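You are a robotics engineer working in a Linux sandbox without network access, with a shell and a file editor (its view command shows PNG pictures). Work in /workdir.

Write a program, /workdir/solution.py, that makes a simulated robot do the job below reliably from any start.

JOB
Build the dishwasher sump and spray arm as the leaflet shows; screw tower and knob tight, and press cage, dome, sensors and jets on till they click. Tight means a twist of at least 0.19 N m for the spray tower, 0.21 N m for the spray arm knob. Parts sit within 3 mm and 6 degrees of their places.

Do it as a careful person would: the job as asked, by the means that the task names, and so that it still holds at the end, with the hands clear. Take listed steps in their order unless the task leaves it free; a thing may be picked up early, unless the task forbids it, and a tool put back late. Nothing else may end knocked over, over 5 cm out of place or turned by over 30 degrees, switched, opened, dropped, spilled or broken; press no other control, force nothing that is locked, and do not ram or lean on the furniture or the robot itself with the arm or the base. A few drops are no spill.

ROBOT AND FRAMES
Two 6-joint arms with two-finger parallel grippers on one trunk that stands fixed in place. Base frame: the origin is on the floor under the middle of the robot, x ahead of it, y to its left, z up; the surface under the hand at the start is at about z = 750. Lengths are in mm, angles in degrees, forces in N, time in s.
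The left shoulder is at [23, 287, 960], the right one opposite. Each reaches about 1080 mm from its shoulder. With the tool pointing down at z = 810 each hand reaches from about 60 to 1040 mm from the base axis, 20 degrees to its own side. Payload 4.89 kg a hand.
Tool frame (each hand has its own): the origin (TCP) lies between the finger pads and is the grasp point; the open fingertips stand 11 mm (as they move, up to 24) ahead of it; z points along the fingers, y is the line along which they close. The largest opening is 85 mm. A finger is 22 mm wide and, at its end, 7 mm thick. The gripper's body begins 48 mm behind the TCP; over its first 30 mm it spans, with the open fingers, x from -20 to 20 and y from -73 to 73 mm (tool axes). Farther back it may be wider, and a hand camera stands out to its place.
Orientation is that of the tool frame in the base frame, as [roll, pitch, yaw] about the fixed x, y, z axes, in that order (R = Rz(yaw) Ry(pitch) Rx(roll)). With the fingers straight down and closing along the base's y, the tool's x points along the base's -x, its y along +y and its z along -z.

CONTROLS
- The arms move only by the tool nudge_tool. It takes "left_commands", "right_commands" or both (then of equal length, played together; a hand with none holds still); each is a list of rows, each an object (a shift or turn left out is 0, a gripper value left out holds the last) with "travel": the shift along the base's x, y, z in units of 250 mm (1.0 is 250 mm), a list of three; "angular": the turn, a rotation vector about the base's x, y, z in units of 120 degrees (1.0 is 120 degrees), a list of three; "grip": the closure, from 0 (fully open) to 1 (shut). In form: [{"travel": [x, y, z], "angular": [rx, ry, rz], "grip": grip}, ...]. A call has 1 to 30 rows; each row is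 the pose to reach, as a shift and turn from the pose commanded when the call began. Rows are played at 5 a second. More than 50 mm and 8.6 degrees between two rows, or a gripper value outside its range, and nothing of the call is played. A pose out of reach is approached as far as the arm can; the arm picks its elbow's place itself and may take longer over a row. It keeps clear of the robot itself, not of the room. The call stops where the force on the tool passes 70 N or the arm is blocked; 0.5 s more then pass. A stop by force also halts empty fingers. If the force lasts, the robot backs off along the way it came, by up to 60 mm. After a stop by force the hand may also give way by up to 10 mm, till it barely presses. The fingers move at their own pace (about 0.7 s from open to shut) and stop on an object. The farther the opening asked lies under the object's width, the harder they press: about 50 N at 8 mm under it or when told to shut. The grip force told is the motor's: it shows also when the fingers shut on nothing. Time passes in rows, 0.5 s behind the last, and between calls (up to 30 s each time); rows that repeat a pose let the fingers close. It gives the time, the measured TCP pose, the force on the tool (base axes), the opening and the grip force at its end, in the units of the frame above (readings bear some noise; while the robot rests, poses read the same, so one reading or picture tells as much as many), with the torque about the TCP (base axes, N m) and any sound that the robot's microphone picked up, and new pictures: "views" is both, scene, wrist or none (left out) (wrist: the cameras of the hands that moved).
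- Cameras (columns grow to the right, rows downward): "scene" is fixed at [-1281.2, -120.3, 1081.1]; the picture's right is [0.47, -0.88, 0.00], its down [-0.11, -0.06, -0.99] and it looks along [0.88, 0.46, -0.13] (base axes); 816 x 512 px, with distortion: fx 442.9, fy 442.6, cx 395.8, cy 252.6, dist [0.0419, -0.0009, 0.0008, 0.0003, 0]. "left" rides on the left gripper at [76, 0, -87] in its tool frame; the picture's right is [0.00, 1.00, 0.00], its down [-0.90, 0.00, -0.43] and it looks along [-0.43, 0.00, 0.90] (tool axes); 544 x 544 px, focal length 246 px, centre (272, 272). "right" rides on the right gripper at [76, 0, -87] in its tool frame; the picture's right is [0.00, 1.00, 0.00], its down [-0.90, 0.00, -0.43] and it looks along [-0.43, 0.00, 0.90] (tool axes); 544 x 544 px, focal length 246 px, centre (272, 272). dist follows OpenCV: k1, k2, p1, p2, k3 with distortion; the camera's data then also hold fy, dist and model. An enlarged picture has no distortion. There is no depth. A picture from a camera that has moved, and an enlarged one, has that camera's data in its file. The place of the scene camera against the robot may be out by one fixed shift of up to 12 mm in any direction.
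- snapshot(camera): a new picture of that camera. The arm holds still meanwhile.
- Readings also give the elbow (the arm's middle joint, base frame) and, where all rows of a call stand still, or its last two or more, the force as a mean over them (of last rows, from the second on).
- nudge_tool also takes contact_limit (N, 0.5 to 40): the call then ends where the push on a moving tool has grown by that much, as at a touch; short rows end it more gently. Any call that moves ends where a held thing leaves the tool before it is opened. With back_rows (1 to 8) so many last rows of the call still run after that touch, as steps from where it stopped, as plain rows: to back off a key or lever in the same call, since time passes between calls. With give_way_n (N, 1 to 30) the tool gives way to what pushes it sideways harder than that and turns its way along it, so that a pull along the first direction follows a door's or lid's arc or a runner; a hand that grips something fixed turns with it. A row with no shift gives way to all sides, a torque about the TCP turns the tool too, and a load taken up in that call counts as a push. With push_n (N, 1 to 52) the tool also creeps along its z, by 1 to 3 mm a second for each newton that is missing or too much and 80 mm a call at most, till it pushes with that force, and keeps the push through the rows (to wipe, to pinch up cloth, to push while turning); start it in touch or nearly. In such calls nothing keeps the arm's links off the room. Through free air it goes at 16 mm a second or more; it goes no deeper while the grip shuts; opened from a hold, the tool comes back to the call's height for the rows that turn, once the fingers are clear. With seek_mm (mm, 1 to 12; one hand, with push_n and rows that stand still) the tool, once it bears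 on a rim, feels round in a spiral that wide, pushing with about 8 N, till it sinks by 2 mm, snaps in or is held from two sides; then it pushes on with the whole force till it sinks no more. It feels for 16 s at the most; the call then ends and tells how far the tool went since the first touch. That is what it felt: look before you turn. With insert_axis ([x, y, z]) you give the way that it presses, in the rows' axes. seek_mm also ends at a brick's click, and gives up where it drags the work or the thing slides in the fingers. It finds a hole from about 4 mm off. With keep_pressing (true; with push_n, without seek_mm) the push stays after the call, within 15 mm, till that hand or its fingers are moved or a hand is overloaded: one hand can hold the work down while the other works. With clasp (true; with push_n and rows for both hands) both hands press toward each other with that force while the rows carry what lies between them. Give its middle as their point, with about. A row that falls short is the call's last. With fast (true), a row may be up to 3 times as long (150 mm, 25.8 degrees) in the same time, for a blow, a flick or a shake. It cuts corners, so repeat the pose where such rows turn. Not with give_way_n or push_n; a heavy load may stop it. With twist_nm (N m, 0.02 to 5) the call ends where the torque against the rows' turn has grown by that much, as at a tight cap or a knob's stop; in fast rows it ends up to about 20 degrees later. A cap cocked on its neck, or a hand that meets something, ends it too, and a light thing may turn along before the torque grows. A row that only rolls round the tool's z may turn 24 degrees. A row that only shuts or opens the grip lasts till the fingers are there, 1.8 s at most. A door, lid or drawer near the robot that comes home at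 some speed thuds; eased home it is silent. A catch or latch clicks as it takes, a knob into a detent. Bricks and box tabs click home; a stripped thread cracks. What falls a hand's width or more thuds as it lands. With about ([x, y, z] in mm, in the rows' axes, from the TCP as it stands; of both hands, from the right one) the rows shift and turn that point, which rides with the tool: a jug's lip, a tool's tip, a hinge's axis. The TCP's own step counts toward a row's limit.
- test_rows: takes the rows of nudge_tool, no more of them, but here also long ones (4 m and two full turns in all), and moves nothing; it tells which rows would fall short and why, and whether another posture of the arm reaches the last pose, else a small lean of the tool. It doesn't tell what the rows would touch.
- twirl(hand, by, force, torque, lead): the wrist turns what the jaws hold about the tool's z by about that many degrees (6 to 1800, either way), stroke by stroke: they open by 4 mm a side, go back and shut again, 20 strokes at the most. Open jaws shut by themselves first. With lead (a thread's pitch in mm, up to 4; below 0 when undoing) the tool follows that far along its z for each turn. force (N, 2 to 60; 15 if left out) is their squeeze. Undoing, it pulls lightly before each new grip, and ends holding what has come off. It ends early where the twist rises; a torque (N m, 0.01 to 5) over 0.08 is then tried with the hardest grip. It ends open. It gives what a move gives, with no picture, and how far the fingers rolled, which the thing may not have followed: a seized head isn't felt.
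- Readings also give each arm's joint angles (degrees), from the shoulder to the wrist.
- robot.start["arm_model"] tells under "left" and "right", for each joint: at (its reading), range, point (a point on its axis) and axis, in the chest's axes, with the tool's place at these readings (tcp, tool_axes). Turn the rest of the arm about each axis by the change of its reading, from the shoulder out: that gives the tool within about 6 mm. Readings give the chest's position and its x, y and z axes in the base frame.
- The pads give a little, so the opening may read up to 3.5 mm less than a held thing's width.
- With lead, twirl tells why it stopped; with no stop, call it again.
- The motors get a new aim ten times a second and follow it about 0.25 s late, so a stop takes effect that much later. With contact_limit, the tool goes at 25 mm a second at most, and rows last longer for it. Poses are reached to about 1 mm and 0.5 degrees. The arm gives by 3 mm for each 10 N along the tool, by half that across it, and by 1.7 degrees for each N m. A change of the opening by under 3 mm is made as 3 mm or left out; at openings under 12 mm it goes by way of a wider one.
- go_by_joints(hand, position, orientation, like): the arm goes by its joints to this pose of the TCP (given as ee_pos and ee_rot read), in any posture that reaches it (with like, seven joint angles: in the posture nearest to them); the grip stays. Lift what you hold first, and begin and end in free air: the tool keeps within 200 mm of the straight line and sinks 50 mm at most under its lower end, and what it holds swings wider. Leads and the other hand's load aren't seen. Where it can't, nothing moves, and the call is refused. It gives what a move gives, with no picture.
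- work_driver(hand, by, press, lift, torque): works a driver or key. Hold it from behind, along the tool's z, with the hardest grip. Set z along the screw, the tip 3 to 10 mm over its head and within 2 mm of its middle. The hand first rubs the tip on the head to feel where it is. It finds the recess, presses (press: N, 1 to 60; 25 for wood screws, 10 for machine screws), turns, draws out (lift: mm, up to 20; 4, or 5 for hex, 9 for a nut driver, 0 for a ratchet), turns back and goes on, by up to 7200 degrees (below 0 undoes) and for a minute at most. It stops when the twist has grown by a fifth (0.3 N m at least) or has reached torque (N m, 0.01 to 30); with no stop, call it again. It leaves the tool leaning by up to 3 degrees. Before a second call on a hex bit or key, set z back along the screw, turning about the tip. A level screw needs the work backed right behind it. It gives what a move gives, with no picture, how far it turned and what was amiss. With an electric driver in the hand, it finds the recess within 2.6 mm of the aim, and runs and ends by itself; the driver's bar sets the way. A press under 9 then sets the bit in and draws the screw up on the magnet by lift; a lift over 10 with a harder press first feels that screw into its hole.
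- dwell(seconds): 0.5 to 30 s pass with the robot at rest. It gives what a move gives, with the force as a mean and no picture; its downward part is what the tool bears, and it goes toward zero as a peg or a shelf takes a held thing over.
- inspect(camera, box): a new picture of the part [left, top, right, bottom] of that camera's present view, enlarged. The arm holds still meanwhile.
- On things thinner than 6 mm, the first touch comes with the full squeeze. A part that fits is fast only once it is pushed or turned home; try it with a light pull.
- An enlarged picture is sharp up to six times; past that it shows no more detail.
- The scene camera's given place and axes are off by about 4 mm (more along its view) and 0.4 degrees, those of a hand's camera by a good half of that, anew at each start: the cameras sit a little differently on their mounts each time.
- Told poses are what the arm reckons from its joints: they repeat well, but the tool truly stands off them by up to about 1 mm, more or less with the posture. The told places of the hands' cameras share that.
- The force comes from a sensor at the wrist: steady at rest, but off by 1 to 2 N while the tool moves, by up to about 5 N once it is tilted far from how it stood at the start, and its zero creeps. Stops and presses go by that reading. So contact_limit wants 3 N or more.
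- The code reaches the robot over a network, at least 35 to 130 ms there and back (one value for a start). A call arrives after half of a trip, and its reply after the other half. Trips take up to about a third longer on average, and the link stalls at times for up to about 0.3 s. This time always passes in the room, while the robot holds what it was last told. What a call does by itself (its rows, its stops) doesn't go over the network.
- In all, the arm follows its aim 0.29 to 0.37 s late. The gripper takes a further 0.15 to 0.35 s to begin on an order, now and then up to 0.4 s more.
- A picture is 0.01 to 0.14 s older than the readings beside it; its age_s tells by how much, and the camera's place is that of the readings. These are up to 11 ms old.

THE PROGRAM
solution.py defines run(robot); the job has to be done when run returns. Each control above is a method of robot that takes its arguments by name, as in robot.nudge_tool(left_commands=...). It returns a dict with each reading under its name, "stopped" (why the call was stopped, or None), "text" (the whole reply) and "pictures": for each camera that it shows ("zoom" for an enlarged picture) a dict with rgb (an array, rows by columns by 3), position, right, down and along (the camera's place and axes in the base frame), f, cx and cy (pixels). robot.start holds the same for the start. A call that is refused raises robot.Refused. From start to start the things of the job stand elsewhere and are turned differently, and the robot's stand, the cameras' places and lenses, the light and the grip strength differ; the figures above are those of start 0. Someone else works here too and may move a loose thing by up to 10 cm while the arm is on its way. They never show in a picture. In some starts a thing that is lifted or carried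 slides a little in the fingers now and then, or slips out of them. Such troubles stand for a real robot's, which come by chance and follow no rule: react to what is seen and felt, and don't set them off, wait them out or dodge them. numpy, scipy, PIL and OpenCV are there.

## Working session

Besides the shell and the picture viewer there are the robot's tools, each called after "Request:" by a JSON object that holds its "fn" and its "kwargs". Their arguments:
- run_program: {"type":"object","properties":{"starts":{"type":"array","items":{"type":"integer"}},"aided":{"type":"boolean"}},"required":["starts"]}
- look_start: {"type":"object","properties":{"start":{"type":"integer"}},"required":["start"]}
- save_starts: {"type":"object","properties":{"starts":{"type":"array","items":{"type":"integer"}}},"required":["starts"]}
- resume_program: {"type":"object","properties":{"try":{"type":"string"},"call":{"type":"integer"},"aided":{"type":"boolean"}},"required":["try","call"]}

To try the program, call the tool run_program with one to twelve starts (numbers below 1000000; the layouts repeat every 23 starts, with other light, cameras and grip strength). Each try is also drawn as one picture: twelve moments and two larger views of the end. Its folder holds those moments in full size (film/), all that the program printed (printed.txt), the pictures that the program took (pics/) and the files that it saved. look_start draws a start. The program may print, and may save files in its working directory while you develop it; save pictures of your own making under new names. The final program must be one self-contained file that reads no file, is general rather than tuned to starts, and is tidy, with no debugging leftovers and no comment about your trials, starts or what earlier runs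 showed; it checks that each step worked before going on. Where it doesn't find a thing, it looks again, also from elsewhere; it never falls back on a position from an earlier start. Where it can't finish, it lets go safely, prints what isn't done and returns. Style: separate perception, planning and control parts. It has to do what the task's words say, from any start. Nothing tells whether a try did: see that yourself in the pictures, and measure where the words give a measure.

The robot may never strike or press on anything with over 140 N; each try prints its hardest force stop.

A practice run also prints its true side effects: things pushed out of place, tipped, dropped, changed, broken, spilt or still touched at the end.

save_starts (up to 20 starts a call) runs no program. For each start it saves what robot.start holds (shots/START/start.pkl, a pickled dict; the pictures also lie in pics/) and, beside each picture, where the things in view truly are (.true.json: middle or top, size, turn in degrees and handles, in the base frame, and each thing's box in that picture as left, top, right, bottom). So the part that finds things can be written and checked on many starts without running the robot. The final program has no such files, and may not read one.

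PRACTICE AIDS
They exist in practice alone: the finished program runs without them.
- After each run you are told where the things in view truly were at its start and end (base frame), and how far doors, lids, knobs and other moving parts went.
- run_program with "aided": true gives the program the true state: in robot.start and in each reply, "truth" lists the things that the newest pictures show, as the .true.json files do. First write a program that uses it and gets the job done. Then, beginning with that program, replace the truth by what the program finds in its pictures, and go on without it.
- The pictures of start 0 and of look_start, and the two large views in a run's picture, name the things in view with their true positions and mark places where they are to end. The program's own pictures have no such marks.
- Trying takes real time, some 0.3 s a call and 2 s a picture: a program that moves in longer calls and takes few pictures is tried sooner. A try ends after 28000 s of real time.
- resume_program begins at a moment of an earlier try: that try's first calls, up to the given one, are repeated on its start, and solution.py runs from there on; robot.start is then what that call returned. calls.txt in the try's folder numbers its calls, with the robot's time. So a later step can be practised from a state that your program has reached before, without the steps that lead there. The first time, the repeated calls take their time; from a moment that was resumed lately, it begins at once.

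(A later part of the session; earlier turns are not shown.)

```bash
cd /workdir && cat src/a_geometry.py src/b_models.py
```

```text
"""Builds the dishwasher sump and spray arm, step by step as the leaflet shows.

The file has five parts: geometry, models of the things, perception (hand cameras only),
planning (grips, viewpoints, clearance) and control, followed by the job itself.
Lengths are in mm, angles in degrees, forces in N; poses are 4 x 4 matrices.
"""
import itertools
import math
from dataclasses import dataclass, replace

import cv2
import numpy as np
from scipy.optimize import linear_sum_assignment
from scipy.spatial.transform import Rotation

# ======================================================================================
# Geometry
# ======================================================================================

X, Y, Z = np.eye(3)


def unit(vectors):
    vectors = np.asarray(vectors, float)
    return vectors / np.maximum(np.linalg.norm(vectors, axis=-1, keepdims=True), 1e-9)


def shift(*offset):
    pose = np.eye(4)
    pose[:3, 3] = np.hstack(offset)
    return pose


def turn(vector, about=None):
    """Pose that turns by a rotation vector, about the origin or a given point."""
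    pose = np.eye(4)
    pose[:3, :3] = cv2.Rodrigues(np.radians(np.asarray(vector, float)))[0]
    if about is not None:
        pose[:3, 3] = about - pose[:3, :3] @ about
    return pose


def inverse(pose):
    return np.linalg.inv(pose)


def carry(pose, points):
    return np.asarray(points, float) @ pose[:3, :3].T + pose[:3, 3]


def origin(pose):
    return pose[:3, 3].copy()


def rotation_vector(pose):
    return Rotation.from_matrix(pose[:3, :3]).as_rotvec(degrees=True)


def heading(pose):
    """Direction of a pose's x axis, seen from above."""
    return math.degrees(math.atan2(pose[1, 0], pose[0, 0]))


def tilt(pose):
    """Angle between a pose's z axis and the vertical."""
    return math.degrees(math.acos(np.clip(pose[2, 2], -1, 1)))


def wrap(angle, period=360):
    return (angle + period / 2) % period - period / 2


def swing(start, end):
    """Rotation vector of the shortest turn from one direction to another."""
    axis = np.cross(start, end)
    if np.linalg.norm(axis) < 1e-9:
        axis = np.cross(start, X if abs(start[0]) < 0.9 else Y)
    return unit(axis) * math.degrees(math.acos(np.clip(np.dot(start, end), -1, 1)))


def level(pose):
    """The same pose with its z axis swung to the vertical."""
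    return turn(swing(pose[:3, 2], Z), origin(pose)) @ pose


def ring(count, start=0.0):
    """Level unit vectors, evenly spread over a full turn."""
    angles = np.radians(start) + np.arange(count) * 2 * math.pi / count
    return np.stack([np.cos(angles), np.sin(angles), np.zeros(count)], axis=1)


def line(start, end, step):
    """Points along a line, the ends left out, and the line's direction at each."""
    count = max(1, round(np.linalg.norm(end - start) / step))
    points = start + (np.arange(count)[:, None] + 0.5) / count * (end - start)
    return points, np.tile(unit(end - start), (count, 1))


def circle(centre, radius, step):
    """Points of a level circle and its tangents."""
    spokes = ring(int(np.clip(2 * math.pi * radius / step, 12, 160)))
    return centre + radius * spokes, np.cross(Z, spokes)


def stacked(pairs):
    """Joins a list of (points, directions)."""
    return tuple(np.vstack(column) for column in zip(*pairs))


class Lathe:
    """Solid of revolution about a vertical axis.

    The outline lists (radius, height) from the foot up. A bore (radius, from, to) is hollow,
    and widens at its upper end by the chamfer.
    """

    def __init__(self, colour, outline, at=(0, 0), bore=None, chamfer=0):
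        self.colour, self.bore, self.chamfer = colour, bore, chamfer
        self.radii, self.heights = np.array(outline, float).T
        self.foot = np.array([*at, 0.0])
        self.centre = self.foot + Z * (self.heights[0] + self.heights[-1]) / 2
        self.reach = math.hypot(self.radii.max(), np.ptp(self.heights) / 2)

    def contains(self, points, skin):
        radius = np.hypot(points[..., 0] - self.foot[0], points[..., 1] - self.foot[1])
        height = points[..., 2]
        inside = (radius < np.interp(height, self.heights, self.radii) - skin) \
            & (height > self.heights[0] + skin) & (height < self.heights[-1] - skin)
        if self.bore:
            width, low, high = self.bore
            width = width + np.clip(height - high + self.chamfer, 0, self.chamfer)
            inside &= (radius > width + skin) | (height < low - skin) | (height > high + skin)
        return inside

    def edges(self, eye, step):
        """Creases, and the outline as seen from the eye: points and tangents."""
        corners = list(zip(self.radii, self.heights))
        rims = [corner for corner in corners if corner[0] > 0]
        if self.bore:
            width, low, high = self.bore
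            rims += sorted({(width, low), (width, high - self.chamfer), (width + self.chamfer, high)})
        found = [circle(self.foot + Z * height, radius, step) for radius, height in rims]
        sight = eye - self.foot
        distance, bearing = math.hypot(*sight[:2]) + 1e-6, math.atan2(sight[1], sight[0])
        for (r0, z0), (r1, z1) in zip(corners, corners[1:]):
            if z1 - z0 < 2:
                continue
            cosine = (r0 + (r1 - r0) / (z1 - z0) * (sight[2] - z0)) / distance
            for side in (-1, 1) if abs(cosine) < 0.98 else ():
                angle = bearing + side * math.acos(cosine)
                spoke = np.array([math.cos(angle), math.sin(angle), 0])
                found.append(line(self.foot + r0 * spoke + z0 * Z, self.foot + r1 * spoke + z1 * Z, step))
        return stacked(found)

    def surface(self, step):
        """Points spread over the outside, and the normals there."""
        bore, low, high = self.bore or (0, math.inf, -math.inf)
        corners = [(bore if low <= self.heights[0] else 0, self.heights[0]),
                   *zip(self.radii, self.heights),
                   (bore if high >= self.heights[-1] else 0, self.heights[-1])]
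        found = []
        for start, end in zip(np.array(corners), np.array(corners[1:])):
            if np.linalg.norm(end - start) < 0.1:
                continue
            for (radius, height), (outward, upward) in zip(*line(start, end, step)):
                spokes = ring(max(3, round(2 * math.pi * radius / step)), 7 * height)
                found.append((self.foot + radius * spokes + height * Z, upward * spokes - outward * Z))
        return stacked(found)


class Sphere(Lathe):
    """Ball that rests on the origin; its only edge is its outline."""

    def __init__(self, colour, radius):
        angles = np.linspace(0, math.pi, 9)
        super().__init__(colour, radius * np.column_stack([np.sin(angles), 1 - np.cos(angles)]))

    def edges(self, eye, step):
        radius, facing = self.radii.max(), turn(swing(Z, unit(eye - self.centre)))
        sine = radius / np.linalg.norm(eye - self.centre)
        points, tangents = circle(Z * radius * sine, radius * math.sqrt(1 - sine ** 2), step)
        return self.centre + carry(facing, points), carry(facing, tangents)


class Prism:
    """Upright prism over a convex outline, with round holes (x, y, radius) through it."""

    def __init__(self, colour, outline, low, high, holes=()):
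        self.colour, self.low, self.high, self.holes = colour, low, high, holes
        outline = cv2.convexHull(np.array(outline, np.float32), clockwise=False)[:, 0].astype(float)
        self.corners = np.column_stack([outline, np.zeros(len(outline))])
        self.sides = list(zip(self.corners, np.roll(self.corners, -1, axis=0)))
        self.normals = np.array([unit(np.cross(end - start, Z)) for start, end in self.sides])
        self.offsets = (self.normals * self.corners).sum(axis=1)
        self.centre = (self.corners.min(axis=0) + self.corners.max(axis=0) + Z * (low + high)) / 2
        self.reach = np.linalg.norm(self.corners + Z * low - self.centre, axis=1).max()

    def covers(self, points, skin):
        inside = (points @ self.normals.T < self.offsets - skin).all(axis=-1)
        for x, y, radius in self.holes:
            inside &= np.hypot(points[..., 0] - x, points[..., 1] - y) > radius + skin
        return inside

    def contains(self, points, skin):
        return self.covers(points, skin) & (points[..., 2] > self.low + skin) & (points[..., 2] < self.high - skin)

    def edges(self, eye, step):
        found = []
        for height in (self.low, self.high):
            found += [line(start + Z * height, end + Z * height, step) for start, end in self.sides]
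            found += [circle(np.array([x, y, height]), radius, step) for x, y, radius in self.holes]
        if len(self.corners) == 4:
            found += [line(corner + Z * self.low, corner + Z * self.high, step) for corner in self.corners]
        return stacked(found)

    def surface(self, step):
        low, high = self.corners.min(axis=0), self.corners.max(axis=0)
        xs, ys, zs = (line(a * X, b * X, step)[0][:, 0]
                      for a, b in zip((*low[:2], self.low), (*high[:2], self.high)))
        face = np.array([(x, y, 0) for x in xs for y in ys])
        face = face[self.covers(face, 0)]
        found = [(face + Z * height, np.tile(Z * side, (len(face), 1)))
                 for height, side in ((self.low, -1), (self.high, 1))]
        for (start, end), normal in zip(self.sides, self.normals):
            for height in zs:
                points = line(start + Z * height, end + Z * height, step)[0]
                found.append((points, np.tile(normal, (len(points), 1))))
        return stacked(found)


def block(colour, xs, ys, zs):
    return Prism(colour, list(itertools.product(xs, ys)), *zs)


class Shape:
    """Solids that make up one rigid thing; its origin lies under the middle of its foot."""

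    def __init__(self, *solids, step=2.0):
        self.solids, self.step = solids, step
        faces = [solid.surface(step) for solid in solids]
        points, normals = stacked(faces)
        colours = np.repeat([solid.colour for solid in solids], [len(face[0]) for face in faces])
        outer = ~self.contains(points + 0.3 * normals, 0)
        self.points, self.normals, self.colours = points[outer], normals[outer], colours[outer]
        self.colour = max(sorted(set(self.colours)), key=list(self.colours).count)
        self.height = self.points[:, 2].max()
        self.radius = np.hypot(*self.points[:, :2].T).max()
        self.wide = self.radius > 45
        self.middle = Z * self.height / 2
        self.reach = np.linalg.norm(self.points - self.middle, axis=1).max()
        foot = np.hypot(*self.points[self.points[:, 2] < 0.3, :2].T).max(initial=0)
        self.tipping = math.degrees(math.atan2(min(foot, 40), self.points[:, 2].mean()))

    def contains(self, points, skin):
        return np.any([solid.contains(points, skin) for solid in self.solids], axis=0)

    def edges(self, eye):
        points, tangents = stacked([solid.edges(eye, self.step * 0.75) for solid in self.solids])
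        outer = ~self.contains(points, 0.2)
        return points[outer], tangents[outer]

    def hides(self, points, eye):
        """Which of the points lie behind the shape, seen from the eye."""
        hidden = np.zeros(len(points), bool)
        rays = unit(eye - points)
        for solid in self.solids:
            offset = solid.centre - points
            along = (offset * rays).sum(axis=1)
            chord = solid.reach ** 2 - (offset ** 2).sum(axis=1) + along ** 2
            chord = np.sqrt(np.maximum(chord, 0))
            near, far = np.maximum(along - chord, 0.5), along + chord
            open_rays = np.nonzero((far > near) & ~hidden)[0]
            fractions = np.linspace(0, 1, int(np.clip(2 * solid.reach, 16, 48))) ** 1.6
            depths = near[open_rays, None] + (far - near)[open_rays, None] * fractions
            probes = points[open_rays, None] + depths[..., None] * rays[open_rays, None]
            hidden[open_rays] = solid.contains(probes, 0.15).any(axis=1)
        return hidden


@dataclass(eq=False)
class Body:
    """A shape at a pose in the base frame."""
    shape: Shape
    pose: np.ndarray

    @property
    def middle(self):
        return carry(self.pose, self.shape.middle)

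    @property
    def points(self):
        return carry(self.pose, self.shape.points)

    def hides(self, points, eye):
        local = inverse(self.pose)
        return self.shape.hides(carry(local, points), carry(local, eye))
from a_geometry import *  # DEV
# ======================================================================================
# Models of the things and of the hand
# ======================================================================================

WELL, BOSS, FLOAT_PIN, BALL_CUP = (0, -56), (0, 22), (-70, -22), (-68, 40)
HEAT_PORT, TURBIDITY_PORT = (72, -20), (68, 40)
NIPPLES = (-175, -95, 95, 175)

# Colours against the housing's grey: log red/green, log blue/green, their spread, range of log brightness.
PALETTE = {
    "black": (0.03, -0.04, 0.14, -2.5, -0.75), "blue": (-0.39, 0.5, 0.2, -1.0, 0.1),
    "brass": (0.3, -0.85, 0.2, -1.2, 0.1), "brown": (0.5, -0.27, 0.13, -1.5, -0.3),
    "cream": (0.07, -0.2, 0.08, -0.3, 0.6), "gold": (0.27, -0.87, 0.17, -1.0, 0.1),
    "green": (-0.5, -0.44, 0.17, -1.2, 0.0), "grey": (-0.01, 0.0, 0.08, -0.8, 0.15),
    "mesh": (0.05, -0.07, 0.13, -1.2, -0.05), "orange": (0.65, -0.72, 0.17, -0.9, 0.1),
    "red": (1.15, -0.13, 0.25, -1.3, -0.2), "steel": (0.03, -0.03, 0.15, -1.0, 0.6),
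    "teal": (-0.62, 0.02, 0.18, -1.3, -0.1), "white": (0.04, -0.04, 0.1, -0.1, 0.8),
    "wood": (0.29, -0.43, 0.1, -1.0, 0.1), "yellow": (0.14, -0.92, 0.18, -0.7, 0.3)}

HOUSING = Shape(
    Lathe("grey", [(108, 30), (108, 42), (107.2, 43)], bore=(103.8, 35, 43)),
    Lathe("grey", [(27.5, 35), (27.5, 52.3), (26.8, 53)], WELL, (24.5, 35, 53)),
    Lathe("grey", [(22, 35), (22, 56), (21, 57)], BOSS, (18.6, 49, 57)),
    Lathe("grey", [(3, 49), (3, 64.5), (1.6, 66)], BOSS),
    Lathe("grey", [(14.1, 35), (14.1, 47)], TURBIDITY_PORT, (10.9, 35, 47)),
    Lathe("grey", [(9.55, 35), (9.55, 47)], HEAT_PORT, (6.4, 35, 47)),
    Lathe("grey", [(16, 35), (16, 41), (13, 41), (13, 48), (12, 49)], BALL_CUP, (10, 43, 49)),
    Lathe("grey", [(18.5, 35), (18.5, 39), (15.5, 39), (15.5, 45), (14.7, 46)], FLOAT_PIN),
    Lathe("grey", [(4, 46), (4, 66.6), (2.6, 68)], FLOAT_PIN),
    step=3.0)

FLOAT = Shape(Lathe("yellow", [(12, 0), (13, 1), (13, 19), (12, 20)], bore=(4.5, 0, 20), chamfer=1.2))
BALL = Shape(Sphere("red", 9.5), step=1.5)
DOME = Shape(Lathe("green", [(17.5, 0), (18.5, 1.2), (18.5, 31), (16.9, 34), (0, 35)], bore=(16, 0, 31)))
CAGE = Shape(Lathe("white", [(16, 0), (16, 24), (15.2, 25)], bore=(13.4, 0, 22)))
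HEAT_SENSOR = Shape(
    Lathe("brass", [(5, 0), (6, 1), (6, 4.8)]),
    Lathe("black", [(6, 4.8), (6, 6.6)]),
    Lathe("brass", [(6, 6.6), (6, 10)]),
    Lathe("brown", [(9, 10), (9, 23), (8, 24)]),
    *(block("steel", (x - 0.4, x + 0.4), (-2.4, 2.4), (24, 29)) for x in (-3, 3)),
    step=1.5)
TURBIDITY_SENSOR = Shape(
    Lathe("brass", [(9.5, 0), (10.5, 1), (10.5, 10)]),
    Lathe("black", [(14, 10), (14, 23), (13, 24)]),
    block("white", (-7, 7), (-4.5, 4.5), (24, 31)))
SCREEN = Shape(
    Prism("mesh", np.vstack([42 * ring(40) - 37 * Y, 37.5 * ring(40) + 41 * Y])[:, :2], 0, 1.5,
          holes=((0, -37, 28), (0, 41, 22.6))),
    block("black", (-20, 20), (-1, 5), (1.5, 14)),
    step=3.0)
DIVERTER = Shape(
    Prism("cream", 18 * ring(36)[:, :2], 0, 3, holes=((12, 0, 4), (0, 0, 3.5))),
    Lathe("cream", [(7, 3), (7, 20), (6, 21)], bore=(3.5, 3, 21)))
TOWER = Shape(
    Lathe("black", [(27.5, 0), (27.5, 17), (26.7, 18), (19, 18), (19, 21.5), (15, 25), (15, 43), (14, 44),
                    (8, 44), (8, 77.3), (6.3, 79)], bore=(22.5, 0, 12)),
    step=2.5)
FINE_FILTER = Shape(
    Lathe("grey", [(23, 0), (23, 2)]),
    Lathe("mesh", [(23.7, 2), (23.7, 34)], bore=(21, 2, 34)),
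    *(Lathe("white", [(24, low), (24, low + 5)], bore=(23.6, low, low + 5)) for low in (1, 29)),
    step=2.5)
COARSE_FILTER = Shape(
    Lathe("teal", [(19.3, 0), (20.5, 1.2), (20.5, 30), (27, 30), (27, 34), (26.2, 35)]),
    block("teal", (-20, 20), (-4, 4), (35, 49)),
    step=2.5)
BEARING_RING = Shape(
    Lathe("gold", [(14.3, 0), (15, 0.7), (15, 7.2), (14.3, 8)], bore=(8.5, 1, 8), chamfer=1.2), step=1.5)
SPRAY_ARM = Shape(
    Lathe("grey", [(22, 0), (22, 17), (21, 18)], bore=(8.6, 0, 18)),
    *(Prism("grey", [(side * x, half * y) for x, y in ((14, 19), (70, 19), (196, 13), (206, 9), (210, 2))
                     for half in (-1, 1)], 3, 14) for side in (-1, 1)),
    *(Lathe("grey", [(4.5, 14), (4.5, 19.8), (3.3, 21)], (x, 0), (2, 20.9, 21)) for x in NIPPLES),
    step=2.5)
KNOB = Shape(Lathe("white", [(16, 0), (16, 14.7), (14.7, 16)], bore=(8.2, 0, 11)))
ORANGE_JET, BLUE_JET = (Shape(Lathe(colour, [(8.5, 0), (8.5, 11.5), (4.5, 15)], bore=(4.7, 0, 9)), step=1.5)
                        for colour in ("orange", "blue"))

TRAY_SIZE, TRAY_FLOOR, TRAY_RIM = np.array([250.0, 238.0]), 8.0, 13.0
TRAY = Shape(
    block("wood", (-122, 122), (-116, 116), (0, TRAY_FLOOR)),
    *(block("wood", (side * 122, side * 125), (-119, 119), (0, TRAY_RIM)) for side in (-1, 1)),
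    *(block("wood", (-122, 122), (side * 116, side * 119), (0, TRAY_RIM)) for side in (-1, 1)),
    step=4.0)
HOLDERS = {"left": (Shape(Lathe("wood", [(12.5, 0), (12.5, 4)], bore=(10, 0, 4))), (-92, -78)),
           "right": (Shape(Lathe("wood", [(10, 0), (10, 6)], bore=(7, 0, 6))), (0, -82))}
LEAFLET = Shape(block("white", (-260, 260), (0, 4), (0, 300)), step=8.0)

# The bench, in the housing's frame: x to the right, y toward the leaflet.
TABLE_HEIGHT, DECK_HEIGHT = 750, 35
SIDES = {"left": -1, "right": 1}
TRAY_OFFSET, BENCH_WIDTH, BENCH_FRONT, BENCH_BACK = 260, 430, -190, 210
LEAFLET_LEAN, LEAFLET_GAP, WALL_GAP = 30, 52, 31


@dataclass(frozen=True)
class Hold:
    """Where the pads may bear on a part: its width there, and from which height to which."""
    width: float
    low: float
    high: float
    closing: float = None       # the direction to close along, unless the part is round there
    at: tuple = (0, 0)


@dataclass(frozen=True, eq=False)
class Kind:
    """A kind of part: how it is held and how it is fitted."""
    name: str
    shape: Shape
    holds: tuple
    place: tuple                # of its foot when it is home
    entry: float                # how high over that place it first meets its guide
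    rest: float = 0             # how high over that place it rests till it is pressed or screwed
    fit: str = "loose"          # or "push", "click", "screw" or "jet"
    period: float = 0           # the turn after which it looks the same; 0 if it is round
    press: tuple = None         # height of the face to press on, the fingers' opening and direction of closing
    pitch: float = 0
    twist: float = 0            # at which it counts as tight, in N m
    lead: float = 0             # how far it is seated short of its final heading
    top: float = math.inf       # what stands over this height is too slight to be in the way

    @property
    def thread(self):
        """The angle that it turns through from its rest to its place."""
        return 360 * self.rest / self.pitch

    @property
    def solid(self):
        return self.shape.points[self.shape.points[:, 2] <= self.top]


KINDS = {kind.name: kind for kind in (
    Kind("float", FLOAT, (Hold(26, 1, 19),), (*FLOAT_PIN, 46), 22),
    Kind("ball", BALL, (Hold(19, 3.5, 9.5),), (*BALL_CUP, 43), 6),
    Kind("dome", DOME, (Hold(37, 2, 31),), (*FLOAT_PIN, 39.2), 29, 2.5, "click", press=(35, 0, 0)),
    Kind("cage", CAGE, (Hold(32, 2, 24),), (*BALL_CUP, 41.8), 21, 2.5, "click", press=(25, 0, 0)),
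    Kind("heat sensor", HEAT_SENSOR, (Hold(18, 10.5, 23),), (*HEAT_PORT, 37.3), 10, 1.5, "click",
         period=180, press=(24, 7, 90), top=24),
    Kind("turbidity sensor", TURBIDITY_SENSOR, (Hold(28, 10.5, 23),), (*TURBIDITY_PORT, 37.3), 10, 2.5, "click",
         period=180, press=(31, 0, 0)),
    Kind("screen", SCREEN, (Hold(40, 2, 14, 0, (0, 2)),), (0, -19, 35.5), 22, period=360),
    Kind("diverter disc", DIVERTER, (Hold(14, 4, 20),), (*BOSS, 49.3), 17, period=360),
    Kind("tower", TOWER, (Hold(30, 25.5, 43),), (*BOSS, 49), 22, 7, "screw", pitch=2.4, twist=0.19),
    Kind("fine filter", FINE_FILTER, (Hold(48, 2, 34),), (*WELL, 36), 17, 9, "push", press=(34, 38, 0)),
    Kind("coarse filter", COARSE_FILTER, (Hold(8, 36, 49, 90), Hold(41, 2, 28)), (*WELL, 40), 30, period=180),
    Kind("bearing ring", BEARING_RING, (Hold(30, 0, 7.4),), (*BOSS, 93), 35),
    Kind("spray arm", SPRAY_ARM, (Hold(44, 0, 17, 90),), (*BOSS, 101), 27, period=180, lead=20),
    Kind("knob", KNOB, (Hold(32, 6, 14.7),), (*BOSS, 119), 9, 8, "screw", pitch=2, twist=0.21),
    Kind("orange jet", ORANGE_JET, (Hold(17, 0, 11.5),), (175, 0, 14), 7, 1, "jet", press=(15, 0, 0)),
    Kind("blue jet", BLUE_JET, (Hold(17, 0, 11.5),), (95, 0, 14), 7, 1, "jet", press=(15, 0, 0)))}

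FULL_OPENING = 85.0
LINK_RADII, TRUNK_RADIUS = np.array([70, 60, 50]), 150
TRAVEL_HEIGHT, STROKE = 90, 150
PARKING = {"left": (350, 480, 1050), "right": (380, -420, 1050)}
FINGERS_DOWN = turn(Y * 180)


def fingertip(opening):
    """How far the fingertips stand ahead of the tool's origin."""
    return math.sqrt(57.15 ** 2 - (opening / 2 - 5.4) ** 2) - 32.4


def hand_boxes(opening):
    """The hand as boxes in the tool frame: rows of (x, y, z) ranges. The first two are the pads."""
    gap, tip = opening / 2, fingertip(opening)
    finger = [((-11, 11), (gap, gap + 7), (tip - 37, tip)),
              ((-11, 11), (gap + 7, gap + 14), (tip - 45, tip - 6)),
              ((-19, 19), (gap, min(gap + 40, 76)), (-48, tip - 42))]
    boxes = [(xs, sorted(side * y for y in ys), zs) for xs, ys, zs in finger for side in (-1, 1)]
    boxes += [((-20, 20), (-75, 75), (-98, -48)), ((-38, 38), (-38, 38), (-240, -98)),
              ((-55, -37), (-18, 18), (-122, -82)), ((37, 98), (-15, 15), (-125, -80))]
    return np.array(boxes, float)


def corners_of(boxes):
    return boxes[:, (0, 1, 2), list(itertools.product((0, 1), repeat=3))]
```

```bash
cd /workdir && cat src/c_perception.py
```

```text
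from b_models import *  # DEV
# ======================================================================================
# Perception
# ======================================================================================


class Camera:
    """A hand's camera. Its mount (pose in the tool frame) is refined from pictures."""

    def __init__(self, picture, tool):
        told = np.eye(4)
        told[:3] = np.column_stack([picture[key] for key in ("right", "down", "along", "position")])
        told[:3, :3] = Rotation.from_matrix(told[:3, :3]).as_matrix()
        self.mount = inverse(tool) @ told
        self.focal = picture["f"]
        self.size = picture["rgb"].shape[0]
        self.grey = np.full(3, 0.55)


class View:
    """A picture of a hand's camera, with the pose and the opening of the hand at that moment."""

    def __init__(self, picture, camera, tool, opening):
        self.camera, self.tool, self.opening = camera, tool, opening
        self.rgb = picture["rgb"]
        self.focal, self.centre = picture["f"], np.array([picture["cx"], picture["cy"]]) - 0.5
        blur = max(0.8, 0.25 * self.focal / camera.focal)
        self.smooth = cv2.GaussianBlur(self.rgb.astype(np.float32) / 255, (0, 0), blur)
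        self.lab = cv2.cvtColor(self.smooth, cv2.COLOR_RGB2Lab) * np.float32([1, 1.3, 1.3])
        self.clear = np.ones(self.rgb.shape[:2], np.uint8)
        for corners in corners_of(hand_boxes(opening)[:7]):
            outline = cv2.convexHull(self.project(carry(tool, corners)).round().astype(np.int32))
            cv2.fillConvexPoly(self.clear, outline, 0)
        margin = 2 * round(3 * self.focal / camera.focal) + 1
        self.clear = cv2.erode(self.clear, np.ones((margin, margin), np.uint8), borderValue=0)
        self.maps = {}

    @property
    def pose(self):
        return self.tool @ self.camera.mount

    @property
    def eye(self):
        return origin(self.pose)

    def depth(self, points):
        return (points - self.eye) @ self.pose[:3, 2]

    def project(self, points):
        pose = self.pose
        local = (np.reshape(points, (-1, 3)) - pose[:3, 3]) @ pose[:3, :3]
        pixels = self.centre + self.focal * local[:, :2] / np.maximum(local[:, 2:], 1)
        return pixels.reshape(*np.shape(points)[:-1], 2)

    def rays(self, pixels):
        slopes = (np.asarray(pixels, float) - self.centre) / self.focal
        return np.concatenate([slopes, np.ones_like(slopes[..., :1])], axis=-1) @ self.pose[:3, :3].T

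    def on_level(self, pixels, height):
        """Where the rays through pixels meet a level plane."""
        rays = self.rays(pixels)
        return self.eye + rays * (height - self.eye[2]) / np.minimum(rays[..., 2:], -1e-3)

    def shows(self, points, screens=()):
        """Which points are in the picture, and behind neither the hand nor one of the given bodies."""
        pixels = self.project(points)
        shown = ((pixels > 0) & (pixels < len(self.rgb) - 1)).all(axis=-1)
        shown[shown] = self.clear[tuple(pixels[shown].round().astype(int).T[::-1])] > 0
        for body in screens:
            shown[shown] = ~body.hides(points[shown], self.eye)
        return shown

    def edge_map(self, blur):
        """Per pixel: the edge's strength times cosine and sine of twice its angle, and whether it is in clear view."""
        blur = 2 ** (round(2 * math.log2(max(blur, 0.7))) / 2)
        if blur not in self.maps:
            lab = cv2.GaussianBlur(self.lab, (0, 0), blur)
            dx, dy = (cv2.Sobel(lab, cv2.CV_32F, *order) * math.hypot(blur, 0.8) / 8 for order in ((1, 0), (0, 1)))
            xx, yy, xy = (dx * dx).sum(axis=2), (dy * dy).sum(axis=2), (dx * dy).sum(axis=2)
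            scale = self.clear / (xx + yy + 2.0)
            self.maps[blur] = np.dstack([(xx - yy) * scale, 2 * xy * scale, self.clear]).astype(np.float32)
        return self.maps[blur]

    def likeness(self, colour):
        """Per pixel, from 0 to 1: how well it suits a colour of the palette, and better than wood does."""
        if colour not in self.maps:
            logs = np.log(self.smooth / np.float32(self.camera.grey) + 0.06)
            red, blue, light = logs[..., 0] - logs[..., 1], logs[..., 2] - logs[..., 1], logs.mean(axis=2)
            own, wood = (
                np.exp(-0.5 * (((red - r) ** 2 + (blue - b) ** 2) / spread ** 2
                               + (light - np.clip(light, dark, bright)) ** 2 / 0.2 ** 2))
                for r, b, spread, dark, bright in (PALETTE[colour], PALETTE["wood"]))
            self.maps[colour] = own / (own + (colour != "wood") * wood + 0.05)
        return self.maps[colour]


def sample(image, pixels):
    """The image's values at any array of pixel positions."""
    count = pixels.size // 2
    flat = np.zeros((count // 1024 + 1, 1024, 2), np.float32)
    flat.reshape(-1, 2)[:count] = pixels.reshape(-1, 2)
    values = cv2.remap(image, flat, None, cv2.INTER_LINEAR, borderMode=cv2.BORDER_REPLICATE)
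    return values.reshape(-1, *image.shape[2:])[:count].reshape(pixels.shape[:-1] + image.shape[2:])


def visible_edges(body, view, others):
    """The body's edges that the view shows, in the body's frame."""
    points, tangents = body.shape.edges(carry(inverse(body.pose), view.eye))
    shown = view.shows(carry(body.pose, points), {body, *others})
    return points[shown], tangents[shown]


def match_edges(view, points, tangents, reach):
    """Seeks an edge of the picture within `reach` mm across each model edge.

    Gives the directions of search (base frame), how far along them the edge lies, and its contrast.
    """
    across = unit(np.cross(tangents, points - view.eye))
    pixel = float(np.median(view.depth(points))) / view.focal
    step = max(0.5 * pixel, reach / 24)
    count = math.ceil(max(reach, 1.5 * pixel) / step) + 2
    offsets = np.arange(-count, count + 1) * step
    start = view.project(points)
    pace = view.project(points + across) - start
    profile = sample(view.lab, start[:, None] + offsets[None, :, None] * pace[:, None])
    contrast = np.linalg.norm(profile[:, 2:] - profile[:, :-2], axis=-1) * max(pixel, 0.2, step) / step
    before, middle, after = contrast[:, :-2], contrast[:, 1:-1], contrast[:, 2:]
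    nearness = np.exp(-(offsets[2:-2] / offsets[-3]) ** 2)
    merit = np.where((middle >= before) & (middle >= after), np.sqrt(middle) * nearness, 0)
    best = np.arange(len(points)), merit.argmax(axis=1)
    bend = np.minimum(before[best] - 2 * middle[best] + after[best], -1e-6)
    distance = offsets[2:-2][best[1]] + step * np.clip(0.5 * (before[best] - after[best]) / bend, -0.5, 0.5)
    return across, distance, np.where(merit[best] > 0, middle[best], 0)


def align(body, views, freedom, reaches, others=(), axes=np.eye(3), riders=(), camera=None):
    """Moves the body, with those that ride on it, till their edges lie on those of the pictures.

    `freedom` tells how far the pose may be off, along and about `axes` (0 holds it);
    `reaches` are the shrinking widths of the search. A given camera's mount is fitted too.
    """
    group = [body, *riders]
    spread = np.hstack([freedom, (3, 3, 3, 0.4, 0.4, 0.4) if camera else np.zeros(6)])
    moved = np.zeros(12)
    for round_, reach in enumerate(reaches):
        if round_ % 3 == 0:
            edges = [(view, member, *visible_edges(member, view, [*group, *others]))
                     for view in views for member in group]
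        slopes, gaps, weights = [np.zeros((0, 12))], [np.zeros(0)], [np.zeros(0)]
        for view, member, points, tangents in edges:
            if len(points) < 5:
                continue
            points = carry(member.pose, points)
            across, distance, contrast = match_edges(view, points, tangents @ member.pose[:3, :3].T, reach)
            mount = view.tool[:3, :3]
            slopes.append(np.hstack([
                across @ axes, np.radians(np.cross(points - body.middle, across)) @ axes,
                -across @ mount, -np.radians(np.cross(points - view.eye, across)) @ mount]))
            gaps.append(distance)
            weights.append(np.clip(contrast / 6 - 0.15, 0, 1))
        slopes, gaps, weights = np.vstack(slopes) * spread, np.hstack(gaps), np.hstack(weights)
        step = np.zeros(12)
        for _ in range(4):
            trust = weights / (1 + ((gaps - slopes @ step) / max(0.15, reach / 4)) ** 2) / max(0.5, reach) ** 2
            step = np.linalg.solve(slopes.T @ (slopes * trust[:, None]) + np.eye(12),
                                   slopes.T @ (trust * gaps) - moved)
        moved += step
        step *= spread
        motion = shift(axes @ step[:3]) @ turn(axes @ step[3:6], body.middle)
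        for member in group:
            member.pose = motion @ member.pose
        if camera:
            camera.mount = shift(step[6:9]) @ turn(step[9:], origin(camera.mount)) @ camera.mount


def grid(reach, step):
    """Level offsets that fill a disc."""
    line_ = np.arange(-(reach // step), reach // step + 1) * step
    offsets = np.array([(x, y, 0.0) for x in line_ for y in line_])
    return offsets[np.linalg.norm(offsets, axis=1) <= reach]


def thinned(count, *arrays):
    keep = np.linspace(0, len(arrays[0]) - 1, min(count, len(arrays[0]))).astype(int)
    return [array[keep] for array in arrays]


def edge_support(view, points, tangents, offsets, tolerance):
    """For each offset of some model edges: the mean support by the picture's edges, and the share in view."""
    moved = offsets[:, None] + points
    start = view.project(moved)
    dx, dy = np.moveaxis(unit(view.project(moved + tangents) - start), -1, 0)
    blur = tolerance * view.focal / max(float(np.median(view.depth(moved))), 60)
    cosine, sine, clear = np.moveaxis(sample(view.edge_map(blur), start), -1, 0)
    share = clear.mean(axis=1)
    return (cosine * (dy * dy - dx * dx) - 2 * sine * dx * dy).mean(axis=1) / np.maximum(share, 0.6), share


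def peaks(scores, places, count, distance):
    """Indices of the best scores whose places lie apart."""
    found, free = [], np.ones(len(scores), bool)
    while free.any() and len(found) < count:
        found.append(int(np.where(free, scores, -np.inf).argmax()))
        free &= np.linalg.norm(places - places[found[-1]], axis=1) > distance
    return found


def find_housing(view, table):
    """The housing in a view, and how well it fits: first its rim, then the turn that suits its ports."""
    centre = view.eye * (1, 1, 0) + Z * table
    offsets = grid(600, 6)
    rim, _ = edge_support(view, *circle(centre + Z * 43, 107, 12), offsets, 2.5)
    found = []
    for index in peaks(rim, offsets, 3, 60):
        body = Body(HOUSING, shift(centre + offsets[index]))
        points, tangents = thinned(400, *HOUSING.edges(carry(inverse(body.pose), view.eye)))
        tops = points[:, 2] > 42
        nearby = grid(6, 3)
        trials = [(pose, edge_support(view, carry(pose, points[tops]), tangents[tops] @ pose[:3, :3].T, nearby, 1.5)[0])
                  for pose in (body.pose @ turn(Z * yaw) for yaw in range(0, 360, 4))]
        pose, support = max(trials, key=lambda trial: trial[1].max())
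        body.pose = shift(nearby[support.argmax()]) @ pose
        align(body, [view], (10, 10, 5, 0, 0, 5), (4, 3, 3, 2, 2, 1.5))
        points, tangents = visible_edges(body, view, ())
        if len(points) > 100:
            support, _ = edge_support(view, carry(body.pose, points), tangents @ body.pose[:3, :3].T, np.zeros((1, 3)), 0.7)
            found.append((support[0], body))
    return max(found, key=lambda pair: pair[0], default=(0, None))


def visible_faces(body, view, others):
    """Points of the body's surface that face the camera, and their colours."""
    points, normals, colours = thinned(600, body.shape.points, body.shape.normals, body.shape.colours)
    points = carry(body.pose, points)
    shown = (normals @ body.pose[:3, :3].T * unit(view.eye - points)).sum(axis=1) > 0.35
    shown[shown] = view.shows(points[shown], {body, *others})
    return points[shown], colours[shown]


def colour_support(view, points, colours, offsets):
    """For each offset of some coloured points: how well the picture's colours suit them."""
    pixels = view.project(offsets[:, None] + points)
    return sum(sample(view.likeness(colour), pixels[:, colours == colour]).sum(axis=1)
               for colour in set(colours)) / len(points)


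def supports(body, view, others, offsets, tolerance, within=math.inf, count=400):
    """For each offset of a body: the support by the view's edges and by its colours, from 0 to 1.

    Only what lies `within` that distance of the body's axis counts.
    """
    edges, tangents = visible_edges(body, view, others)
    near = np.hypot(*edges[:, :2].T) < within
    edges, tangents = thinned(count, edges[near], tangents[near])
    faces, colours = visible_faces(body, view, others)
    near = np.hypot(*carry(inverse(body.pose), faces)[:, :2].T) < within
    faces, colours = thinned(count // 2, faces[near], colours[near])
    if len(edges) < 20 or len(faces) < 8:
        return np.zeros((2, len(offsets)))
    return (edge_support(view, carry(body.pose, edges), tangents @ body.pose[:3, :3].T, offsets, tolerance)[0],
            colour_support(view, faces, colours, offsets))


def match(body, view, others=(), tolerance=0.4):
    """How well a view shows a body at its pose, from 0 to 1."""
    return float(np.prod(supports(body, view, others, np.zeros((1, 3)), tolerance)))


def rest_poses(shape, tilts):
    """Poses of a shape on a level top, with its middle over the origin, for given tilts."""
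    poses = []
    for angle in tilts:
        pose = turn(Y * angle) @ shift(-shape.middle)
        pose = shift(-Z * carry(pose, shape.points)[:, 2].min()) @ pose
        yaws = range(0, 360, 12) if shape.wide or angle % 180 else (0,)
        poses += [turn(Z * yaw) @ pose for yaw in yaws]
    return poses


def orient(body, views, period, others=()):
    """Turns a body about its own axis to where it suits the views best."""
    step = min(8, 200 / body.shape.radius)
    tolerance = step * body.shape.radius / 130 if body.shape.wide else 0.4
    poses = [body.pose @ turn(Z * angle) for angle in np.arange(-period / 2, period / 2, step)]
    body.pose = max(poses, key=lambda pose: sum(
        match(Body(body.shape, pose), view, others, tolerance) for view in views))


def spot(kind, view, places, tilts, others=(), tries=3):
    """Seeks parts of a kind at some places of support. Gives pairs (score, body), the best first."""
    shape = kind.shape
    blur = 0.4 * min(shape.radius, 30) * view.focal / float(np.median(view.depth(places)))
    small = cv2.resize(view.likeness(shape.colour) * view.clear, None, fx=0.25, fy=0.25, interpolation=cv2.INTER_AREA)
    middles = places + Z * min(shape.height / 2, shape.radius)
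    tint = sample(cv2.GaussianBlur(small, (0, 0), blur / 4), (view.project(middles) - 1.5) / 4)
    places = places[(tint > (0.4 if shape.wide else 0.12)) & view.shows(middles)]
    tiles = np.unique(places[:, :2] // 120, axis=0, return_inverse=True)[1].ravel()
    trials = []
    for tile, pose in itertools.product(np.unique(tiles), rest_poses(shape, tilts)):
        inside = places[tiles == tile]
        centre = inside[np.linalg.norm(inside - inside.mean(axis=0), axis=1).argmin()]
        edges, colours = supports(Body(shape, shift(centre) @ pose), view, (), inside - centre,
                                  2 if shape.wide else 1, 60, 100)
        scores = colours * (edges + 0.5)
        trials += [(scores[index], shift(inside[index]) @ pose) for index in peaks(scores, inside, tries, 12)]
    if not trials:
        return []
    scores, poses = map(np.array, zip(*trials))
    marks = np.array([[0, 0, 0, 1], [0, 0, shape.height, 1], [30 * shape.wide, 0, 0, 1]]).T
    found = []
    for index in peaks(scores, (poses @ marks).reshape(len(poses), -1), tries, 10):
        body = Body(shape, poses[index])
        slant = 8 if 1 < tilt(body.pose) < 179 else 0
        if shape.wide:
            orient(body, [view], 24, others)
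        align(body, [view], (3, 3, 0, slant, slant, 5), (4, 3, 2, 1.5) if shape.wide else (2, 1.5), others)
        if kind.period and not shape.wide:
            orient(body, [view], kind.period, others)
        align(body, [view], (3, 3, 0, slant, slant, 5), (1.5, 1, 1, 0.7), others)
        found.append((match(body, view, others), body))
    return sorted(found, key=lambda pair: -pair[0])


def overlap(first, second, view):
    """Whether one of two bodies covers much of the other in a view."""
    return any(front.hides(thinned(100, back.points)[0], view.eye).mean() > 0.4
               for front, back in ((first, second), (second, first)))


def find_tray(view, centre, yaw):
    """The tray near a place on the table, from its colour and then its edges; None if there is none."""
    places = centre + grid(230, 3) + Z * TRAY_FLOOR
    wooden = (sample(view.likeness("wood"), view.project(places)) > 0.6) & view.shows(places)
    if wooden.sum() < 2500:
        return None
    body = Body(TRAY, shift(*np.median(places[wooden], axis=0)[:2], centre[2]))
    rim = stacked([solid.edges(None, 8) for solid in TRAY.solids[1:]])
    points, tangents = (column[rim[0][:, 2] == TRAY_RIM] for column in rim)
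    nearby = grid(36, 2.5)
    trials = [(pose, edge_support(view, carry(pose, points), tangents @ pose[:3, :3].T, nearby, 2)[0])
              for pose in (body.pose @ turn(Z * (yaw + angle)) for angle in range(-30, 31, 2))]
    pose, support = max(trials, key=lambda trial: trial[1].max())
    body.pose = shift(nearby[support.argmax()]) @ pose
    align(body, [view], (3, 3, 0, 0, 0, 2), (3, 2, 1.5, 1.5, 1, 1))
    return body if match(body, view, tolerance=1) > 0.4 else None


def find_table_edge(view, frame):
    """The table's left edge as a pose whose y runs along it: the line where the bright top ends."""
    along = np.arange(BENCH_FRONT + 40, BENCH_BACK, 3)[:, None] * Y
    offsets = np.arange(-BENCH_WIDTH - 60, -BENCH_WIDTH + 90, 0.5)[:, None, None] * X
    trials = []
    for angle in np.arange(-12, 12.1, 0.5):
        pose = frame @ turn(Z * angle)
        inner, outer = (view.project(carry(pose, along + offsets + side * X)) for side in (1.5, -1.5))
        drop = np.clip(sample(view.lab[..., 0], inner) - sample(view.lab[..., 0], outer), -8, 8)
        plain = sample(view.likeness("white") * view.clear, inner) * (1 - sample(view.likeness("wood"), outer))
        scores = (drop * plain).mean(axis=1)
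        trials.append((scores.max(), pose @ shift(offsets[scores.argmax(), 0])))
    score, pose = max(trials, key=lambda trial: trial[0])
    return pose if score > 2 else None


def calibrate(housing, views):
    """Fits the housing's pose and the camera's mount and white balance to views from several sides."""
    camera, fits = views[0].camera, []
    pose, mount = housing.pose, camera.mount
    for offset in (np.zeros(3), *3 * ring(4)):
        housing.pose, camera.mount = pose, shift(offset) @ mount
        align(housing, views, (10, 10, 0, 0, 0, 5), (8, 6, 5, 4, 3, 3), camera=camera)
        align(housing, views, (3, 3, 3, 0, 0, 2), (3, 2, 2, 1.5, 1, 1, 0.7, 0.5, 0.5), camera=camera)
        camera.grey = np.median(np.vstack([sample(view.smooth, view.project(visible_faces(housing, view, ())[0]))
                                           for view in views]), axis=0)
        fits.append((min(match(housing, view) for view in views), housing.pose, camera.mount, camera.grey))
        if fits[-1][0] > 0.66:
            break
    score, housing.pose, camera.mount, camera.grey = max(fits, key=lambda fit: fit[0])
    return score


def follow(kind, body, view, others, play=2.5):
    """Fits a part at rest to a new view, and tells how well it shows there."""
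    fallen = tilt(body.pose) > 1
    align(body, [view], (play, play, 0, 0, 0, 3 * (fallen or kind.period > 0)), (play, 1.5, 1, 1, 0.7, 0.5), others)
    return match(body, view, others)


def pin_down(kind, body, views, others):
    """Fits a part in any attitude to two views. Its distance from the first is sought with the second."""
    offsets = np.arange(-45, 45, 1.0)[:, None] * unit(body.middle - views[0].eye)
    edges, colours = supports(body, views[1], (), offsets, 1)
    body.pose = shift(offsets[(colours * (edges + 0.5)).argmax()]) @ body.pose
    align(body, views, (3, 3, 3, 8, 8, 8), (3, 3, 2, 2, 1.5, 1), others)
    if kind.period and not kind.shape.wide:
        orient(body, views, kind.period, others)
    align(body, views, (2, 2, 2, 4, 4, 4), (1, 1, 0.7, 0.5), others)
    return min(match(body, view, others) for view in views)


def fit_in_hand(kind, view, guess):
    """The pose of a held part in the tool frame, which may have slid between the pads, and its score."""
    axes, pivot = view.tool[:3, :3], carry(view.tool @ guess, kind.shape.middle)
    offsets = grid(12, 1.5)[:, (0, 2, 1)] @ axes.T
    trials = []
    for angle in range(-24, 25, 6):
        pose = turn(axes[:, 1] * angle, pivot) @ view.tool @ guess
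        edges, colours = supports(Body(kind.shape, pose), view, (), offsets, 0.8, 80, 150)
        scores = colours * (edges + 0.5) - 0.004 * np.linalg.norm(offsets, axis=1) - 0.002 * abs(angle)
        trials.append((scores.max(), shift(offsets[scores.argmax()]) @ pose))
    fits = []
    for pose, bonus in ((view.tool @ guess, 0.05), (max(trials, key=lambda trial: trial[0])[1], 0)):
        body = Body(kind.shape, pose)
        align(body, [view], (2, 0.5, 2, 0.5, 4, 2 * bool(kind.period)), (2, 1.5, 1, 1, 0.7, 0.5, 0.4), axes=axes)
        fits.append((match(body, view) + bonus, inverse(view.tool) @ body.pose))
    return max(fits, key=lambda fit: fit[0])


def seen_apart(shape, view, first, second):
    """How far a shape at two poses seems to be apart, across the line of sight."""
    points = thinned(100, shape.points[np.hypot(*shape.points[:, :2].T) < 80])[0]
    pixels = view.project(carry(first, points)) - view.project(carry(second, points))
    return float(np.linalg.norm(pixels, axis=1).mean() * view.depth(carry(first, shape.middle)) / view.focal)
```

```bash
cd /workdir && cat src/d_scene.py
```

```text
from c_perception import *  # DEV
def note(*things): pass  # DEV
@dataclass(eq=False)
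class Part:
    """One part to be fitted."""
    kind: Kind
    place: tuple
    state: str = "loose"        # then "held", "seated" and "done"
    body: Body = None           # None while it is not known where the part is
    mount: np.ndarray = None    # its pose on the housing, or on the spray arm, once it is seated
    last_seen: np.ndarray = None
    turned: float = 0           # how far it has been screwed on

    @property
    def upright(self):
        return tilt(self.body.pose) < 12 or self.kind.shape is BALL

    def lose(self):
        if self.body:
            self.last_seen = self.body.middle
        self.state, self.body, self.mount, self.turned = "loose", None, None, 0


class Scene:
    """All that is known of the bench and of the things on it."""
    UPRIGHT, FALLEN = (0,), (90, 110, 180)

    def __init__(self, housing):
        self.housing, self.frame = housing, housing.pose.copy()
        self.table, self.forward = self.frame[2, 3], heading(self.frame) + 90
        self.wall = self.frame @ shift(-BENCH_WIDTH, 0, 0)
        self.back = BENCH_BACK
        self.trays, self.holders, self.doubts = {}, [], []
        self.parts = [Part(kind, (side * kind.place[0], *kind.place[1:])) for kind in KINDS.values()
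                      for side in ((1, -1) if kind.fit == "jet" else (1,))]
        self.arm, self.knob = (part for part in self.parts if part.kind.shape in (SPRAY_ARM, KNOB))
        self.jets = [part for part in self.parts if part.kind.fit == "jet"]

    @property
    def leaflet(self):
        return Body(LEAFLET, self.frame @ shift(Y * self.back) @ turn(-X * LEAFLET_LEAN))

    def bodies(self, *without):
        known = [self.housing, *self.trays.values(), *self.holders, *(part.body for part in self.parts if part.body)]
        return [body for body in known if body not in without]

    def floor(self, points):
        """Height of the table, tray or deck under some points."""
        heights = np.full(points.shape[:-1], self.table)
        for tray in self.trays.values():
            heights[(abs(carry(inverse(tray.pose), points)[..., :2]) < TRAY_SIZE / 2).all(axis=-1)] += TRAY_FLOOR
        on_deck = np.linalg.norm((points - origin(self.housing.pose))[..., :2], axis=-1) < HOUSING.radius
        return np.where(on_deck, self.table + DECK_HEIGHT, heights)

    def obstacles(self, *without):
        """The topmost points of all that stands over the floor."""
        points = np.vstack([body.points[body.shape.normals @ body.pose[2, :3] > -0.3]
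                            for body in (self.leaflet, *self.bodies(*without))])
        points = points[points[:, 2] > self.floor(points) + 0.5]
        points = points[np.argsort(-points[:, 2])]
        return points[np.unique(points[:, :2] // 2 @ (1, 10000), return_index=True)[1]]

    def places(self, centre, reach, step):
        """Points of the floor round a centre that lie on the bench."""
        points = centre + grid(reach, step)
        points[:, 2] = self.floor(points)
        x, y, _ = carry(inverse(self.frame), points).T
        return points[(carry(inverse(self.wall), points)[:, 0] > 0) & (x < BENCH_WIDTH) & (y > BENCH_FRONT)
                      & (carry(inverse(self.leaflet.pose), points)[:, 1] < 30)]

    def side_of(self, point):
        return "left" if carry(inverse(self.frame), point)[0] < -40 else "right"

    def base(self, part):
        return self.arm.body if part in self.jets else self.housing

    def home(self, part):
        return self.base(part).pose @ shift(part.place) @ turn(Z * part.kind.lead)

    def overhang(self, part):
        """Points of the spray arm as it will stand over the bench when it is a part's turn."""
        pose = self.home(self.arm) @ turn(-Z * self.arm.kind.lead * (part in self.jets))
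        return carry(pose, thinned(600, SPRAY_ARM.points)[0])

    def add_tray(self, side, view):
        """Finds a tray with its holder ring, and beside the left one the wall."""
        tray = find_tray(view, carry(self.frame, X * SIDES[side] * TRAY_OFFSET), heading(self.frame))
        if tray:
            shape, place = HOLDERS[side]
            holder = Body(shape, tray.pose @ shift(*place, TRAY_FLOOR))
            align(holder, [view], (3, 3, 0, 0, 0, 0), (4, 3, 2, 1.5))
            self.trays[side] = tray
            self.holders.append(holder)
            edge = find_table_edge(view, self.frame) if side == "left" else None
            if edge is not None:
                self.wall = edge @ shift(-WALL_GAP, 0, 0)
        return bool(tray)

    def discover(self, sights, parts, tilts):
        """Seeks those of some parts that are missing, in views that are each given with a centre and a reach."""
        missing = [part for part in parts if not part.body]
        found = []
        for kind, (view, centre, reach) in itertools.product(dict.fromkeys(part.kind for part in missing), sights):
            places = self.places(centre, reach, 4.3 if kind.shape.wide else 2.5)
            if len(places) and (tilts == self.UPRIGHT or not kind.shape.wide):
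                found += [(*find, kind, view) for find in spot(kind, view, places, tilts, self.bodies(), 5)]
        least = 0.42 if tilts == self.UPRIGHT else 0.16
        sites = []
        for score, body, kind, view in sorted(found, key=lambda find: -find[0]):
            if score > least and self.is_new(body, view):
                site = next((site for site in sites if overlap(body, site["first"], view)), None)
                if site is None:
                    sites.append(site := {"first": body})
                site.setdefault(kind, (score - least, body))
        merits = np.array([[site.get(part.kind, (0,))[0] for site in sites] for part in missing], ndmin=2)
        for row, column in zip(*linear_sum_assignment(merits, maximize=True)):
            if merits[row, column] > 0:
                missing[row].body = sites[column][missing[row].kind][1]
                note("found", missing[row].kind.name, merits[row, column] + least, missing[row].body.middle, tilt(missing[row].body.pose))  # DEV
        if self.arm in missing and self.arm.body:
            self.back = max(self.back, carry(inverse(self.frame), self.arm.body.middle)[1] + LEAFLET_GAP)

    def is_ruled_out(self, body):
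        return sum(shape is body.shape and np.linalg.norm(body.middle - place) < 8 for shape, place in self.doubts) > 1

    def doubt(self, part):
        """Notes that a close look did not show a part; the second time, it is sought elsewhere."""
        self.doubts.append((part.kind.shape, part.body.middle))
        if self.is_ruled_out(part.body):
            part.lose()

    def is_new(self, body, view):
        return not self.is_ruled_out(body) and not any(overlap(body, part.body, view) for part in self.parts if part.body)

    def update(self, view, centre, reach, wanted):
        """Checks the loose parts in a view, and seeks a wanted one and all that are no longer where they were."""
        loose = [part for part in self.parts if part.state == "loose"]
        sought = [wanted]
        for part in loose:
            if not part.body or np.linalg.norm((part.body.middle - centre)[:2]) > reach:
                continue
            others = self.bodies(part.body)
            if view.shows(thinned(100, part.body.points)[0], others).mean() > 0.6 \
                    and follow(part.kind, part.body, view, others) < (0.12 if tilt(part.body.pose) > 1 else 0.3):
                note("gone", part.kind.name)  # DEV
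                part.lose()
                sought.append(part)
        self.discover([(view, centre, reach)], loose, self.UPRIGHT)
        self.discover([(view, centre, reach)], dict.fromkeys(sought), self.FALLEN)

    def restack(self):
        for part in self.parts:
            if part.mount is not None:
                part.body.pose = self.base(part).pose @ part.mount

    def follow_housing(self, view, anywhere=False):
        """Fits the housing, with what sits on it, to a view; tells whether it shows there."""
        before = self.housing.pose
        found = find_housing(view, self.table)[1] if anywhere else None
        if found:
            self.housing.pose = shift(found.pose[:2, 3], self.table) @ turn(Z * heading(found.pose))
            self.restack()
        riders = [part.body for part in self.parts if part.mount is not None and part not in (self.arm, *self.jets)]
        align(self.housing, [view], (2, 2, 0, 0, 0, 1.5), (3, 2, 1.5, 1, 0.7, 0.5), self.bodies(), riders=riders)
        self.restack()
        scores = [match(body, view, self.bodies()) for body in (self.housing, *riders)]
        score = sum(scores) / max(1, np.count_nonzero(scores))
        note("housing", score, origin(self.housing.pose) - origin(before), heading(self.housing.pose))  # DEV
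        if score < 0.3:
            self.housing.pose = before
            self.restack()
        return score >= 0.3

    def follow_arm(self, view, anywhere=False):
        """Fits the spray arm, which spins and rocks on its tower, to a view; tells whether it shows there."""
        body = self.arm.body
        before = body.pose
        riders = [jet.body for jet in self.jets if jet.mount is not None]
        others = self.bodies(body, *riders)
        if anywhere:
            body.pose = shift(origin(self.home(self.arm))) @ turn(Z * heading(before))
            orient(body, [view], 180, others)
        self.arm.mount = inverse(self.housing.pose) @ body.pose
        self.restack()
        align(body, [view], (0.5, 0.5, 0.3, 0.3, 1.5, 1.5), (4, 3, 2, 1.5, 1, 0.7, 0.5), others,
              axes=body.pose[:3, :3], riders=riders)
        score = match(body, view, self.bodies())
        note("arm", score, rotation_vector(inverse(self.housing.pose) @ body.pose), carry(inverse(self.home(self.arm)), origin(body.pose)))  # DEV
        self.arm.mount = inverse(self.housing.pose) @ (body.pose if score >= 0.3 else before)
        self.restack()
        return score >= 0.3

    def seen_on_seat(self, part, view):
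        """The pose in which a view shows a seated part; None if it does not show there."""
        body, others = Body(part.kind.shape, part.body.pose), self.bodies(part.body)
        if part.kind.period and not body.shape.wide:
            orient(body, [view], part.kind.period, others)
        score = follow(part.kind, body, view, others, 1.5)
        note("seated", score, origin(inverse(part.body.pose) @ body.pose), heading(inverse(part.body.pose) @ body.pose))  # DEV
        return body.pose if score > 0.2 else None
```

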